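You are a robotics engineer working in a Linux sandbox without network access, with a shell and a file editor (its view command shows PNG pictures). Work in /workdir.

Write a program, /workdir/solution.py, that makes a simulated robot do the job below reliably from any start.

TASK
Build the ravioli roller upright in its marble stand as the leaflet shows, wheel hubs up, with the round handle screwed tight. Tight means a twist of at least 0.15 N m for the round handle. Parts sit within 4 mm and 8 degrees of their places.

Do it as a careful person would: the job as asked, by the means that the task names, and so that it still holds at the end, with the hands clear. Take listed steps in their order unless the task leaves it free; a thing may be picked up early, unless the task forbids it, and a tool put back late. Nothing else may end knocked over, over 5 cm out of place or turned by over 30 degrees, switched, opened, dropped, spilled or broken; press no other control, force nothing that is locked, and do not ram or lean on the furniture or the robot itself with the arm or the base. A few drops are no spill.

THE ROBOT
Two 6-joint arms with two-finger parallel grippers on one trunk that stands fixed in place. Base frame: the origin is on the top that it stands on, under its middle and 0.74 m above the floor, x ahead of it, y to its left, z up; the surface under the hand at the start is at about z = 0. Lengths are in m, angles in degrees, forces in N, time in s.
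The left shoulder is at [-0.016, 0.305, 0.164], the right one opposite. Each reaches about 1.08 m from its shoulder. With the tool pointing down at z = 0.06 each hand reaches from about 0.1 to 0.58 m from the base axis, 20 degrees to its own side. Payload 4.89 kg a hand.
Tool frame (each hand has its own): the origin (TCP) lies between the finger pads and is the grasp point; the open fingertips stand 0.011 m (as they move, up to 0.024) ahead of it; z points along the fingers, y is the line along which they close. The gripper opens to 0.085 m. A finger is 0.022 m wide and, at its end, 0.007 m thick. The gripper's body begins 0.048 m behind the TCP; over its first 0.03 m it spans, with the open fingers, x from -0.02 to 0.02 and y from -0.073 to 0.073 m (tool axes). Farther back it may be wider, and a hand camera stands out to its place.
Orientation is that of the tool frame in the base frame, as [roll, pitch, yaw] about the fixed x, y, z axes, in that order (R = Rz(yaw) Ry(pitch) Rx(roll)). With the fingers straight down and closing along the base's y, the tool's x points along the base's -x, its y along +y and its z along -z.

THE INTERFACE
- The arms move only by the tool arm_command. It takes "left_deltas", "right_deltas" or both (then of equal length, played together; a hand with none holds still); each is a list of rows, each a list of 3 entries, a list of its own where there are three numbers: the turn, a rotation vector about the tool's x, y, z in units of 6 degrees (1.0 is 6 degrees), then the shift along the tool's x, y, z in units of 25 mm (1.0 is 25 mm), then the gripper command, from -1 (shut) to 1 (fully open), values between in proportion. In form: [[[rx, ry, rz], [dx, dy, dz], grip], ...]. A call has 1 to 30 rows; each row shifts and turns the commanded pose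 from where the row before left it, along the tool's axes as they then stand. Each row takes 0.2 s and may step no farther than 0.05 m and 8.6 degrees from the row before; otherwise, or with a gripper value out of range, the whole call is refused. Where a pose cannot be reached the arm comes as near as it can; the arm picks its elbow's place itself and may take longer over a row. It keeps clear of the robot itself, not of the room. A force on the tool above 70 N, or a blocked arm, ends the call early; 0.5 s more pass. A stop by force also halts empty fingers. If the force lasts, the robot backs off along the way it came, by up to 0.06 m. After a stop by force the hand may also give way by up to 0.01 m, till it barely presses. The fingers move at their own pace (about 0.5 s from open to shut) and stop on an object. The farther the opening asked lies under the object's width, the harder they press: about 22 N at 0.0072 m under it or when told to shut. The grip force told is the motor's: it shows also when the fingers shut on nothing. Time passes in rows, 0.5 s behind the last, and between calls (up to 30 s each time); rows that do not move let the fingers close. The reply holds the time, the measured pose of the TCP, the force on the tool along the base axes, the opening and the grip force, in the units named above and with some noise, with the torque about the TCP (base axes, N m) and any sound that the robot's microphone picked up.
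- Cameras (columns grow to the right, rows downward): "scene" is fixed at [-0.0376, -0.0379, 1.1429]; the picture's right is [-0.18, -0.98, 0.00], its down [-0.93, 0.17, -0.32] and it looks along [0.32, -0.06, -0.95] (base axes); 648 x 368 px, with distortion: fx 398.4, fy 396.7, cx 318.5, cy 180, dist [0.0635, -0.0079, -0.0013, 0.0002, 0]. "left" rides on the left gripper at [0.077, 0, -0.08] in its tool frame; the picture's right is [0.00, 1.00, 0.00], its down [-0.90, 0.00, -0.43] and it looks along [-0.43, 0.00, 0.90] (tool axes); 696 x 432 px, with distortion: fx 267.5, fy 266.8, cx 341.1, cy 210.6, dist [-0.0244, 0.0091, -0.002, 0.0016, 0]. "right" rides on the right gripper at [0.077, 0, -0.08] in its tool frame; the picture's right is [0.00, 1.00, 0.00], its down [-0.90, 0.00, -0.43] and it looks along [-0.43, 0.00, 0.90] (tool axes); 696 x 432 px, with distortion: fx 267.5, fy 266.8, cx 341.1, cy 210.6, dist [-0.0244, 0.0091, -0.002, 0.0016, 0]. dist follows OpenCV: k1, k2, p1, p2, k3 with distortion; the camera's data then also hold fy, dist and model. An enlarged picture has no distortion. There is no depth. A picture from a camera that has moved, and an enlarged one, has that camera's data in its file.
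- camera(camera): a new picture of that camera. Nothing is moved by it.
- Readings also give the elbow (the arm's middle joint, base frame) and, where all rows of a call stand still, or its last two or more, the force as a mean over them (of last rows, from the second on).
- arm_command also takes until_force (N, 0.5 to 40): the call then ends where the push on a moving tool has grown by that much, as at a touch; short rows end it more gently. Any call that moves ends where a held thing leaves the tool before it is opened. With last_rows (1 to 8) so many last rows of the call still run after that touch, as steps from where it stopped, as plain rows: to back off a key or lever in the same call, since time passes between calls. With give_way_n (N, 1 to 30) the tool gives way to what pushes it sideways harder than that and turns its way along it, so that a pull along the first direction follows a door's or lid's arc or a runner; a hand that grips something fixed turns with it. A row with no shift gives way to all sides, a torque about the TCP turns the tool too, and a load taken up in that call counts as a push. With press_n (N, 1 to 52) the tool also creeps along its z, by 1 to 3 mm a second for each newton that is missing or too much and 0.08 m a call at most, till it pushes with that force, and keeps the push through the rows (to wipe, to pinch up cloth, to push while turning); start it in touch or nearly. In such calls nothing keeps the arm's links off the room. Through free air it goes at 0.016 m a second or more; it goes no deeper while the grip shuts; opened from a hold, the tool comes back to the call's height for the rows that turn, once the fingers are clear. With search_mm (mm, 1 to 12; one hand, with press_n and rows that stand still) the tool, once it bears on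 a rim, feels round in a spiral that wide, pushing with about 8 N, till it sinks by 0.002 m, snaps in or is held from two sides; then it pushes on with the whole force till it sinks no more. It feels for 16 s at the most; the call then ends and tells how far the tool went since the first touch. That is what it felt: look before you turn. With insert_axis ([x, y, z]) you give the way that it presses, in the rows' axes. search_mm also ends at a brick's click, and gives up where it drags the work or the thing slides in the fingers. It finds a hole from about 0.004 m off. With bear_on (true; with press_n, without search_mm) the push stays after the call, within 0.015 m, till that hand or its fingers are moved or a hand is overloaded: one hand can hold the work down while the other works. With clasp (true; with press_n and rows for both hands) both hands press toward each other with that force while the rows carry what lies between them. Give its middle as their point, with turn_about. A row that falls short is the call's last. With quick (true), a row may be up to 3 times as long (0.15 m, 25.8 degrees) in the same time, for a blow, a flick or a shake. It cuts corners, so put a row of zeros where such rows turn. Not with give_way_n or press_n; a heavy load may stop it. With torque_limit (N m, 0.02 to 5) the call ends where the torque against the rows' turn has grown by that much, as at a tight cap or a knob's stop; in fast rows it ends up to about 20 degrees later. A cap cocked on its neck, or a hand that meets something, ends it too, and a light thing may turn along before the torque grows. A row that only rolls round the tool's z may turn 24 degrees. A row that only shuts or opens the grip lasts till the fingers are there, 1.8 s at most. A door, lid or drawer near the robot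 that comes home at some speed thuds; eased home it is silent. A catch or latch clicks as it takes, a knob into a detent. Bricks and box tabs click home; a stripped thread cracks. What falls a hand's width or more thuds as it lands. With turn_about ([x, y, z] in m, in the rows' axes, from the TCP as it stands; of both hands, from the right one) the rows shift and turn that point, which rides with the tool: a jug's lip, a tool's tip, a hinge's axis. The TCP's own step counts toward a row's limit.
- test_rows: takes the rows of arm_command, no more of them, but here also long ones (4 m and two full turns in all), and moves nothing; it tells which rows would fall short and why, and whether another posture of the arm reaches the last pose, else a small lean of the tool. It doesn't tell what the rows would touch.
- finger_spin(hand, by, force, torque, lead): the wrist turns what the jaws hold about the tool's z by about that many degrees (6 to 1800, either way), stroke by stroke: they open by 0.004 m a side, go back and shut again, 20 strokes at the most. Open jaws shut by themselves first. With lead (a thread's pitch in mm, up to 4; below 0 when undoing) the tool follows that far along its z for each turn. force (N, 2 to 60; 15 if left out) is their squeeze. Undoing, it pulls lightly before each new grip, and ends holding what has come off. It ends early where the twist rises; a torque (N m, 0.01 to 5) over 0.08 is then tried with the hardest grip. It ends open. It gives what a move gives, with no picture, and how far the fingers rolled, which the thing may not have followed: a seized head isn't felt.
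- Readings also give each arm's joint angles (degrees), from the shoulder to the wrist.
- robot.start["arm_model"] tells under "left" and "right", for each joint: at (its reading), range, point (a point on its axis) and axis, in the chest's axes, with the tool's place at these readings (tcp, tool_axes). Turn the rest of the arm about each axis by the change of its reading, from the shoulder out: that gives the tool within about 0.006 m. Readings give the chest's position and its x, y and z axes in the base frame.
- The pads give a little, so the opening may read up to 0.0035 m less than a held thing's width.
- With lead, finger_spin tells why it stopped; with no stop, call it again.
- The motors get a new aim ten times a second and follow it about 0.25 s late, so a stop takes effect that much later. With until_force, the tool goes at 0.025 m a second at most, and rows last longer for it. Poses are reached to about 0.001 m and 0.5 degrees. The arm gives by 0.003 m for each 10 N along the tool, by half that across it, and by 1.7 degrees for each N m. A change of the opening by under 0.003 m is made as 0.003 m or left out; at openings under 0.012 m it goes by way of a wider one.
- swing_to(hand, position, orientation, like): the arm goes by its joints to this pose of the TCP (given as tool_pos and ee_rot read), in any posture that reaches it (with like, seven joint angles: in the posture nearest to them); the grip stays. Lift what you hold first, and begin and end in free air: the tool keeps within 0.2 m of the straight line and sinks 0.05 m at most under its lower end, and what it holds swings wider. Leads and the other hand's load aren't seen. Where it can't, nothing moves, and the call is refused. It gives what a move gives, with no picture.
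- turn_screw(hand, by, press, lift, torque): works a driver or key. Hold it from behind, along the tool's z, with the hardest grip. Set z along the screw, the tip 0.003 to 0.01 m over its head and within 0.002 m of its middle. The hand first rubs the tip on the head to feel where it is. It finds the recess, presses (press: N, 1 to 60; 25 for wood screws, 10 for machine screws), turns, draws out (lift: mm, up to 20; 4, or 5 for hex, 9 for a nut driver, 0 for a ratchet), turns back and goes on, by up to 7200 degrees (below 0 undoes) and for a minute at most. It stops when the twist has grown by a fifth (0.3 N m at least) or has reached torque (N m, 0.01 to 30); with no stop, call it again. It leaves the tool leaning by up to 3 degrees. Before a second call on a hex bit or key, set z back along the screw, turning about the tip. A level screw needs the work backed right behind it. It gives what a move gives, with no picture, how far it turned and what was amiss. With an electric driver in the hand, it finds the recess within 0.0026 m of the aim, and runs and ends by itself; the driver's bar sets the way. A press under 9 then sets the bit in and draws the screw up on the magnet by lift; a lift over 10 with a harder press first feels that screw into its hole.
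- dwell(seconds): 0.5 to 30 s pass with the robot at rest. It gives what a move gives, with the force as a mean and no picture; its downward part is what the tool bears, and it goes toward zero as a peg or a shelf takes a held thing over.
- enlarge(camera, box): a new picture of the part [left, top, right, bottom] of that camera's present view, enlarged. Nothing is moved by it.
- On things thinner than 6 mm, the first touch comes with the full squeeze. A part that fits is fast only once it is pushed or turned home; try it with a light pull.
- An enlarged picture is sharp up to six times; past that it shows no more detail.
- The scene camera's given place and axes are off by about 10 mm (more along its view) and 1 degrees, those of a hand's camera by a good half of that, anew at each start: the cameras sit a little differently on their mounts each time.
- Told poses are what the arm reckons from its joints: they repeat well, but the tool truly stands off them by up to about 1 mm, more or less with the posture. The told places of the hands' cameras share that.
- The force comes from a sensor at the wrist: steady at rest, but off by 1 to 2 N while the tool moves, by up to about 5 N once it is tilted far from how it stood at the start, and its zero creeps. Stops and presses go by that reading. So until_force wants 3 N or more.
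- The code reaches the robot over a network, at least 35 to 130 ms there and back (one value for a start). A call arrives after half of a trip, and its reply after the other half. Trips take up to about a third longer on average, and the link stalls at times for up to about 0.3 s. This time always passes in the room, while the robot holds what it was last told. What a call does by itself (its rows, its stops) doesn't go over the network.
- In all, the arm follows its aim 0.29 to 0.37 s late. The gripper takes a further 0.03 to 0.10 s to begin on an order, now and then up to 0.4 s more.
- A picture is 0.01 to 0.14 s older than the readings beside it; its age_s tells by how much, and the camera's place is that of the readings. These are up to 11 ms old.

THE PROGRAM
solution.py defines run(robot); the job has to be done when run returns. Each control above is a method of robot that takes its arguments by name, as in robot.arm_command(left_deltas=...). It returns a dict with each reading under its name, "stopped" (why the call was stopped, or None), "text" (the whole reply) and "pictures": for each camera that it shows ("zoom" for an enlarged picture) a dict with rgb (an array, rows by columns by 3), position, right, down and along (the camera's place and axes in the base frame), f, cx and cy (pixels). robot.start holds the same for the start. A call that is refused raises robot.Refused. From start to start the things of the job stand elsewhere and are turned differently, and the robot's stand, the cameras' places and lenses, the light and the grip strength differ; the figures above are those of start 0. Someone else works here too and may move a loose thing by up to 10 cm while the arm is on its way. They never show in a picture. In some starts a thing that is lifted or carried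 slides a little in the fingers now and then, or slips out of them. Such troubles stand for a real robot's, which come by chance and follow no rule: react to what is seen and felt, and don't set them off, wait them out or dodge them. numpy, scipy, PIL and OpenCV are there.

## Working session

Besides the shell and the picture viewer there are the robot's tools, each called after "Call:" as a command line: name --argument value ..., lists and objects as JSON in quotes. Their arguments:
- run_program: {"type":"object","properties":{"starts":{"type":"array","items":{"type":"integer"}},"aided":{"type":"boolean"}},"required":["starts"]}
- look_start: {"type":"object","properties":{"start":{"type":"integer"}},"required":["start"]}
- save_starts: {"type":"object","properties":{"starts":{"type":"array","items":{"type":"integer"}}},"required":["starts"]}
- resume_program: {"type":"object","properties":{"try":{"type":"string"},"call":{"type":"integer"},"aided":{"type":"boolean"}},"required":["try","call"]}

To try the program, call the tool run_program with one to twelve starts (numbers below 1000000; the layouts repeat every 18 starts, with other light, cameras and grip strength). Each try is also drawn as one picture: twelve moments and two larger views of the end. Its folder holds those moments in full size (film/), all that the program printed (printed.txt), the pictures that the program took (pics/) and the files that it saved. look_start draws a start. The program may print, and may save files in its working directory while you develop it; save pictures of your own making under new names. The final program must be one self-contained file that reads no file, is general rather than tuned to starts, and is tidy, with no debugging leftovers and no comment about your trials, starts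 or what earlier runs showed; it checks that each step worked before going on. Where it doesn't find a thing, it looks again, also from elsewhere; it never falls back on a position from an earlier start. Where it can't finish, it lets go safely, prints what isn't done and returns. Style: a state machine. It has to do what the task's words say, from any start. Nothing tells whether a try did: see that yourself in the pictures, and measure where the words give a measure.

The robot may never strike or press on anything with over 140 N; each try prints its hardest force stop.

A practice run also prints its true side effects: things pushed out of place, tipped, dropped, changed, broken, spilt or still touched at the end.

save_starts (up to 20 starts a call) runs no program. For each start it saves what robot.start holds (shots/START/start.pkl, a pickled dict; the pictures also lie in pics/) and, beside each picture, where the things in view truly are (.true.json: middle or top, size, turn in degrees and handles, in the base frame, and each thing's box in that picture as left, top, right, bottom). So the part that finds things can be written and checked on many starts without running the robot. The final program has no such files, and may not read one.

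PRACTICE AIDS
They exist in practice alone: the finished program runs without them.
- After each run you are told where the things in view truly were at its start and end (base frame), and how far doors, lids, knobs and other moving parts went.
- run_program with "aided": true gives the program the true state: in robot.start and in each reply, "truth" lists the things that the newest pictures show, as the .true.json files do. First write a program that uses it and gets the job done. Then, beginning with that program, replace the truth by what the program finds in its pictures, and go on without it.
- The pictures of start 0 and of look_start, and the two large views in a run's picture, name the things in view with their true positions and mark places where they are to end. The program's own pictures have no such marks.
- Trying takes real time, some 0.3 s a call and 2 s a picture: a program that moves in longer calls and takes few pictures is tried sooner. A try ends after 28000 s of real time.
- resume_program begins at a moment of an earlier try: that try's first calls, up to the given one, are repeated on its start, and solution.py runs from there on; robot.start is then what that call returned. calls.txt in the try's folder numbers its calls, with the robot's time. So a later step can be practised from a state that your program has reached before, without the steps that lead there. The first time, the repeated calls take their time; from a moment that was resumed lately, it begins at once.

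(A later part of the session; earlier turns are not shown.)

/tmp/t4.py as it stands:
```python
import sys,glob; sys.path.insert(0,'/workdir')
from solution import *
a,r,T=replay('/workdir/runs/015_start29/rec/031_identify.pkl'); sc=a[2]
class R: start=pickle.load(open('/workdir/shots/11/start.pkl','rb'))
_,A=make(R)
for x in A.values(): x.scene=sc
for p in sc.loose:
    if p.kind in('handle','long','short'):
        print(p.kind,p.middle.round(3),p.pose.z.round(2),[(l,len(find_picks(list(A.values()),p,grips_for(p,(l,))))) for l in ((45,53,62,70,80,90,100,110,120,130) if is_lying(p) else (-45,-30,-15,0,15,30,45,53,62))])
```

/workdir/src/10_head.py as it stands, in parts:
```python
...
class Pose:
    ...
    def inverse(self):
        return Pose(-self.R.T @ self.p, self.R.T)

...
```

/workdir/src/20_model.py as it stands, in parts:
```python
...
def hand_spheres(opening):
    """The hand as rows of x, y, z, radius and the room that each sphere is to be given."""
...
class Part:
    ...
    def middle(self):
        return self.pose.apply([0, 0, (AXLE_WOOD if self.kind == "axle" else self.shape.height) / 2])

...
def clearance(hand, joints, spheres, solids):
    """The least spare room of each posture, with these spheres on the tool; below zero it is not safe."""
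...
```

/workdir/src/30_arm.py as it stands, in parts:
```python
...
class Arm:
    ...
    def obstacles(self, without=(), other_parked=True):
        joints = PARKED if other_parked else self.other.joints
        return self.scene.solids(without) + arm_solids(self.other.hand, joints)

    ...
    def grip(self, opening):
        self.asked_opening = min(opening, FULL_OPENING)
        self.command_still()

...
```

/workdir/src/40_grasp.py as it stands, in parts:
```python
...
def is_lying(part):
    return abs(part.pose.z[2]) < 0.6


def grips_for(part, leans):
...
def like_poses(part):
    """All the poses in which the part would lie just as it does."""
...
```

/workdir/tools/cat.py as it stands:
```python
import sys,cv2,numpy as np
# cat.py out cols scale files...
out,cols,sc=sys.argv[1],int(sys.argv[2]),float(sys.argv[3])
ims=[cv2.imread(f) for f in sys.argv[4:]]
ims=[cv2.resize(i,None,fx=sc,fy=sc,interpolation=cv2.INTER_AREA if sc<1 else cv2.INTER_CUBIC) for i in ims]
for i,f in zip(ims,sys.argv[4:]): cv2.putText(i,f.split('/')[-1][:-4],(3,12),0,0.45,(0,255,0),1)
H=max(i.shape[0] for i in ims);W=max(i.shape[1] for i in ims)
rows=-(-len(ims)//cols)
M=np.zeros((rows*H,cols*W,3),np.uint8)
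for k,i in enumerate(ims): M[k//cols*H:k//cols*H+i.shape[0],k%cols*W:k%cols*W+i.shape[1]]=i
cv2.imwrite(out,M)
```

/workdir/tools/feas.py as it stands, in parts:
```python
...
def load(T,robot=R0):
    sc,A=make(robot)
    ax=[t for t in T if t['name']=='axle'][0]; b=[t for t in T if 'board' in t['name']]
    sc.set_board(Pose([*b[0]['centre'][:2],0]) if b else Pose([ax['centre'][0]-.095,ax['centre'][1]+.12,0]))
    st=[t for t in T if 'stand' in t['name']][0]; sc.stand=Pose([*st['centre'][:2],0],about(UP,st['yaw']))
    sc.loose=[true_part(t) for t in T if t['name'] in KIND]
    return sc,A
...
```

```bash
cd /workdir && cat > tools/why.py <<'E'
def why(S,arm,part,grip,poses=None):
    import numpy as np
    solids=arm.obstacles(without=(part,)); sp=S.hand_spheres(grip.width+S.FINGER_PLAY); out=[]
    for pose in poses or S.like_poses(part):
        tool=pose@grip.in_hand.inverse(); q=S.inverse(arm.hand,[tool])[0]
        az=round(np.degrees(np.arctan2(tool.R[1,1],tool.R[0,1]))-90)%360
        if np.isnan(q).any(): out.append(f'{az}:reach'); continue
        own=S.clearance(arm.hand,q,sp,[])[0]; r=[S.clearance(arm.hand,q,sp,[s])[0] for s in solids]; k=int(np.argmin(r))
        out.append(f'{az}:self{own*1e3:.0f}' if own<=r[k] else f'{az}:{r[k]*1e3:.1f}@{solids[k].pose.p.round(2).tolist()}')
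    print(arm.hand,part.kind,grip.lean,' '.join(out))
E
cat >> /tmp/t4.py <<'E'
sys.path.insert(0,'/workdir/tools'); from why import why; import solution as S
for p in sc.loose:
  for x in A.values():
    if is_lying(p) and p.kind!='axle':
        for l in (90,70): why(S,x,p,grips_for(p,(l,))[0],like_poses(p)[::5])
    if p.kind=='long' and p.middle[0]<.1: why(S,x,p,grips_for(p,(0,))[0],like_poses(p)[::3]); why(S,x,p,grips_for(p,(53,))[0],like_poses(p)[::3])
E
python3 /tmp/t4.py | tail -12; cat tools/feas.py | head -30
```

```text
left handle 90 100:reach
left handle 70 100:reach
right handle 90 100:reach
right handle 70 100:reach
left long 0 178:-18.3@[-0.03, 0.0, 0.1] 223:-28.7@[-0.03, 0.0, 0.1] 268:-18.3@[-0.03, 0.0, 0.1] 313:-25.3@[-0.03, 0.0, 0.1] 358:-18.3@[-0.03, 0.0, 0.1] 43:-28.7@[-0.03, 0.0, 0.1] 88:-18.3@[-0.03, 0.0, 0.1] 133:-26.3@[-0.03, 0.0, 0.1]
left long 53 178:-38.0@[-0.03, 0.0, 0.1] 223:-23.8@[-0.0, 0.0, 0.04] 268:-5.4@[0.24, 0.04, -0.0] 313:-5.4@[0.24, 0.04, -0.0] 358:-14.0@[0.2, 0.05, -0.0] 43:-31.2@[0.2, 0.05, -0.0] 88:-29.2@[-0.0, 0.0, 0.04] 133:-50.8@[-0.03, 0.0, 0.1]
right long 0 178:-18.3@[-0.03, 0.0, 0.1] 223:-28.7@[-0.03, 0.0, 0.1] 268:-18.3@[-0.03, 0.0, 0.1] 313:-25.3@[-0.03, 0.0, 0.1] 358:-18.3@[-0.03, 0.0, 0.1] 43:-28.7@[-0.03, 0.0, 0.1] 88:-18.3@[-0.03, 0.0, 0.1] 133:-26.3@[-0.03, 0.0, 0.1]
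right long 53 178:-38.0@[-0.03, 0.0, 0.1] 223:-23.8@[-0.0, 0.0, 0.04] 268:reach 313:-5.4@[0.24, 0.04, -0.0] 358:-14.0@[0.2, 0.05, -0.0] 43:-31.2@[0.2, 0.05, -0.0] 88:-29.2@[-0.0, 0.0, 0.04] 133:-53.2@[-0.12, 0.0, 0.6]
left short 90 185:-29.3@[0.53, -0.11, 0.0] 5:-26.3@[0.53, -0.11, 0.0]
left short 70 185:-59.0@[0.53, -0.11, 0.0] 5:-7.3@[0.53, -0.11, 0.0]
right short 90 185:-29.3@[0.53, -0.11, 0.0] 5:-26.3@[0.53, -0.11, 0.0]
right short 70 185:-59.0@[0.53, -0.11, 0.0] 5:-7.3@[0.53, -0.11, 0.0]
import sys,json,glob
exec(''.join(open(f).read() for f in sorted(glob.glob('/workdir/src/[1-8]*.py')))+open('/workdir/exp/dev.py').read())
class R0: start={}
def layout(s):
    T={}
    for c in ('scene','left','right'):
        for t in json.load(open(f'/workdir/shots/{s}/pics/000_{c}.true.json'))['things']: T[(t['name'],tuple(t['centre']))]=t
    T=list(T.values())
    if s==11: T.append(dict(name='fluted wheel',centre=[.101,.31,.018],yaw=-24,tilt=24))
    return T
def load(T,robot=R0):
    sc,A=make(robot)
    ax=[t for t in T if t['name']=='axle'][0]; b=[t for t in T if 'board' in t['name']]
    sc.set_board(Pose([*b[0]['centre'][:2],0]) if b else Pose([ax['centre'][0]-.095,ax['centre'][1]+.12,0]))
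    st=[t for t in T if 'stand' in t['name']][0]; sc.stand=Pose([*st['centre'][:2],0],about(UP,st['yaw']))
    sc.loose=[true_part(t) for t in T if t['name'] in KIND]
    return sc,A
if __name__=='__main__':
  for s in range(18):
    sc,A=load(layout(s)); arms=list(A.values()); t0=time.time()
    ax=[p for p in sc.loose if p.kind=='axle'][0]
    pk=find_picks(arms,ax,grips_for(ax,(62,72,82)))
    seat=sc.stand.shifted(UP*(STAND_TOP-SOCKET_DEPTH))
    out=[f"{p.arm.hand[0]}{p.grip.lean:.0f}w{p.grip.width*1000:.0f}:{len(find_places(p.arm,ax,p.grip,[seat.spun(a) for a in (0,90,180,270)],.06))}" for p in pk if p.way_in[2]==1]
    print(s,'axle',*out)
    sc.loose.remove(ax); ax.pose=seat; sc.built.append(ax)
    w=Part('wheel',seat.shifted(UP*.07))
    print('   thread',[len(find_places(a,w,standing_grip('wheel',53),[w.pose.spun(z) for z in AZIMUTHS],.2,without=[ax])) for a in arms],end=' ')
    for p in sc.loose:
        leans=(0,) if p.kind=='handle' and not is_lying(p) else (53,)
```

```bash
cd /workdir && python3 tools/cat.py v/a.png 2 1 runs/006_start11/p01* runs/006_start11/p03* runs/004_start12/p15* runs/004_start12/p16*
```

```text
(no output)
```

View /workdir/v/a.png

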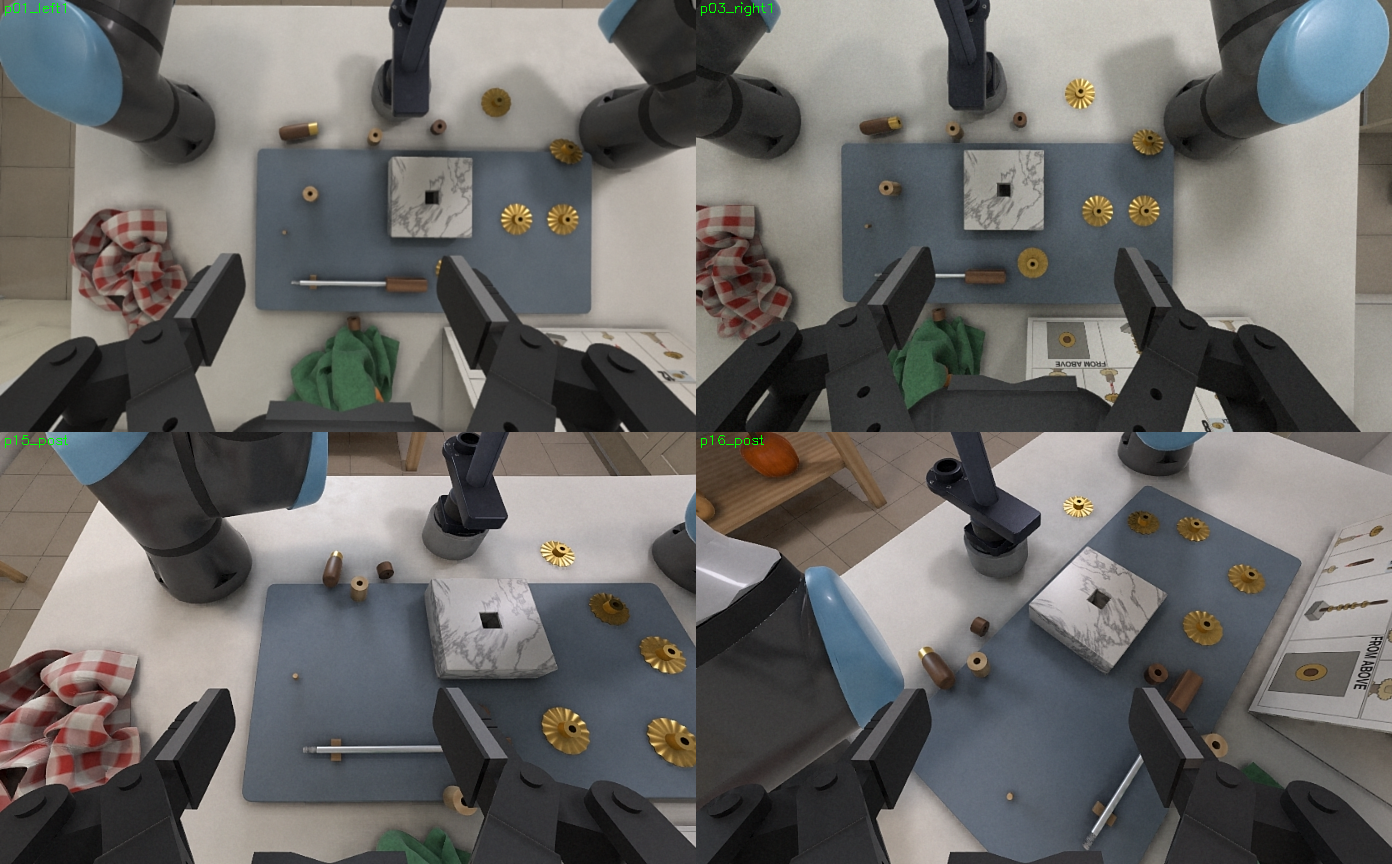

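```bash
cd /workdir && python3 - <<'E'
import pickle,json,glob
s=pickle.load(open('shots/11/start.pkl','rb')); m=s['arm_model']['left']
print([j['range'] for j in (m['joints'] if 'joints' in m else m)] if not isinstance(m,list) else m)
seen=set()
for n in (0,1,5,11):
  for f in glob.glob(f'shots/{n}/pics/*.true.json'):
    for t in json.load(open(f))['things']:
        if any(k in t['name'] for k in('shirt','towel','leaflet')) and (n,t['name']) not in seen: seen.add((n,t['name'])); print(n,t['name'],t['centre'],t['size'],t['yaw'],t.get('foot_top_z'))
E
python3 tools/cat.py v/a.png 3 .7 shots/{0,1,5,6,11,16}/pics/000_scene.png
```

```text
Traceback (most recent call last):
  File "<stdin>", line 3, in <module>
TypeError: string indices must be integers, not 'str'
```

View /workdir/v/a.png

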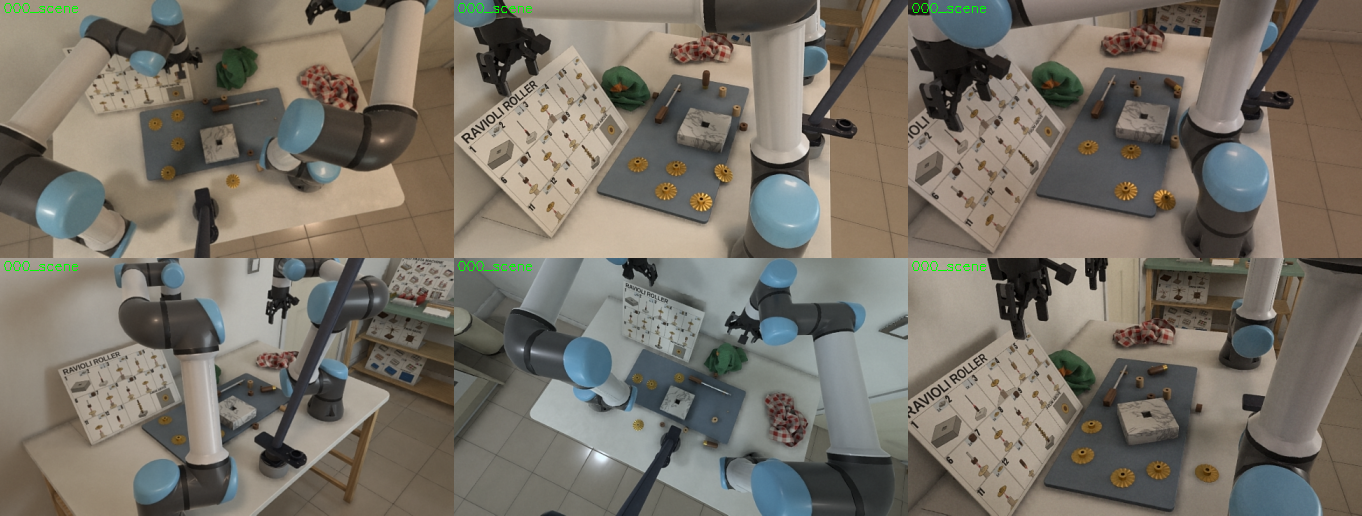

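```bash
cd /workdir && python3 - <<'E'
import pickle,json,glob
s=pickle.load(open('shots/11/start.pkl','rb')); m=s['arm_model']['left']
print(m['range'] if 'range' in m else m)
seen=set()
for n in (0,11):
  for f in glob.glob(f'shots/{n}/pics/*.true.json'):
    for t in json.load(open(f))['things']:
        if any(k in t['name'] for k in('shirt','towel','leaflet')) and (n,t['name']) not in seen: seen.add((n,t['name'])); print(n,t['name'],t['centre'],t['size'],t['yaw'],t.get('foot_top_z'))
E
```

```text
[[-170.0, 170.0], [-95.0, 112.0], [0.0, 0.0], [2.0, 164.0], [-66.0, 273.0], [-170.0, 170.0], [-175.0, 175.0]]
0 ravioli roller leaflet [0.573, 0.179, 0.133] [0.42, 0.193, 0.265] -92.0 [0.0, 0.265]Traceback (most recent call last):
  File "<stdin>", line 8, in <module>
KeyError: 'size'
```

```bash
cd /workdir && python3 - <<'E'
import json,glob
seen=set()
for n in range(18):
  T={}
  for f in glob.glob(f'shots/{n}/pics/*.true.json'):
    for t in json.load(open(f))['things']: T[t['name']]=t
  ax=T['axle']['centre']; b=[ax[0]-.095,ax[1]+.12]
  print(n,[round(v,3) for v in b],[(k[-5:],[round(t['centre'][0]-b[0],3),round(t['centre'][1]-b[1],3)],t.get('yaw')) for k,t in T.items() if any(w in k for w in('shirt','towel','leaflet','board'))])
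  if n==11: print([t for k,t in T.items() if 'shirt' in k or 'towel' in k])
E
```

```text
0 [0.305, -0.1] [('aflet', [0.268, 0.279], -92.0), ('board', [-0.0, 0.0], -90.0), ('shirt', [0.278, -0.14], None), ('towel', [0.105, -0.523], None)]
1 [0.355, 0.05] [('aflet', [0.275, 0.25], -90.0), ('shirt', [0.278, -0.141], None), ('towel', [0.105, -0.523], None)]
2 [0.311, 0.001] [('aflet', [0.269, 0.249], -90.0), ('shirt', [0.272, -0.142], None), ('board', [0.002, 0.002], -91.0)]
3 [0.305, 0.0] [('aflet', [0.275, 0.25], -90.0), ('shirt', [0.278, -0.141], None), ('board', [-0.0, 0.0], -90.0)]
4 [0.355, 0.05] [('aflet', [0.275, 0.25], -90.0), ('shirt', [0.278, -0.141], None), ('towel', [0.105, -0.523], None)]
5 [0.355, 0.1] [('aflet', [0.263, 0.261], -90.0), ('shirt', [0.278, -0.141], None), ('board', [0.0, 0.0], -90.0)]
6 [0.355, -0.1] [('towel', [0.105, -0.523], None), ('aflet', [0.276, 0.287], -90.0), ('shirt', [0.278, -0.14], None), ('board', [0.0, 0.0], -90.0)]
7 [0.313, -0.007] [('aflet', [0.267, 0.257], -90.0), ('shirt', [0.27, -0.134], None), ('board', [-0.001, 0.0], -90.0)]
8 [0.355, 0.05] [('aflet', [0.27, 0.222], -88.0), ('shirt', [0.278, -0.141], None), ('board', [0.0, 0.0], -90.0), ('towel', [0.105, -0.523], None)]
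9 [0.355, -0.1] [('aflet', [0.275, 0.25], -90.0), ('towel', [0.105, -0.523], None), ('shirt', [0.278, -0.14], None), ('board', [0.0, 0.0], -90.0)]
10 [0.355, -0.05] [('aflet', [0.275, 0.25], -90.0), ('shirt', [0.278, -0.141], None), ('towel', [0.105, -0.523], None), ('board', [0.0, 0.0], -90.0)]
11 [0.255, 0.05] [('aflet', [0.275, 0.25], -90.0), ('shirt', [0.278, -0.141], None), ('board', [0.0, 0.0], -90.0)]
[{'name': 'green t-shirt', 'centre': [0.533, -0.091, 0.032], 'corners': [[0.432, -0.04, 0.004], [0.58, -0.208, 0.008], [0.632, -0.135, 0.002], [0.462, 0.009, 0.004]], 'top_z': 0.111, 'own_corners': [[0.454, -0.095, 0.001], [0.526, -0.087, 0.001], [0.582, -0.189, 0.001], [0.478, -0.014, 0.001]], 'lies_open': 0.21, 'neck': [0.617, -0.113, 0.005], 'box': [-21, 38, 81, 171]}]
12 [0.255, 0.0] [('aflet', [0.268, 0.227], -91.0), ('shirt', [0.278, -0.141], None)]
13 [0.305, -0.1] [('aflet', [0.275, 0.25], -90.0), ('shirt', [0.278, -0.141], None), ('board', [-0.0, 0.0], -90.0), ('towel', [0.105, -0.523], None)]
14 [0.255, -0.05] [('towel', [0.105, -0.523], None), ('aflet', [0.275, 0.25], -90.0), ('board', [0.0, 0.0], -90.0), ('shirt', [0.278, -0.14], None)]
15 [0.305, 0.0] [('aflet', [0.272, 0.246], -90.0), ('shirt', [0.278, -0.141], None), ('board', [-0.0, 0.0], -90.0)]
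16 [0.355, 0.0] [('aflet', [0.267, 0.214], -91.0), ('shirt', [0.278, -0.141], None), ('towel', [0.105, -0.523], None), ('board', [0.0, 0.0], -90.0)]
17 [0.255, -0.05] [('aflet', [0.27, 0.249], -91.0), ('shirt', [0.278, -0.14], None), ('towel', [0.105, -0.523], None), ('board', [0.0, 0.0], -90.0)]
```

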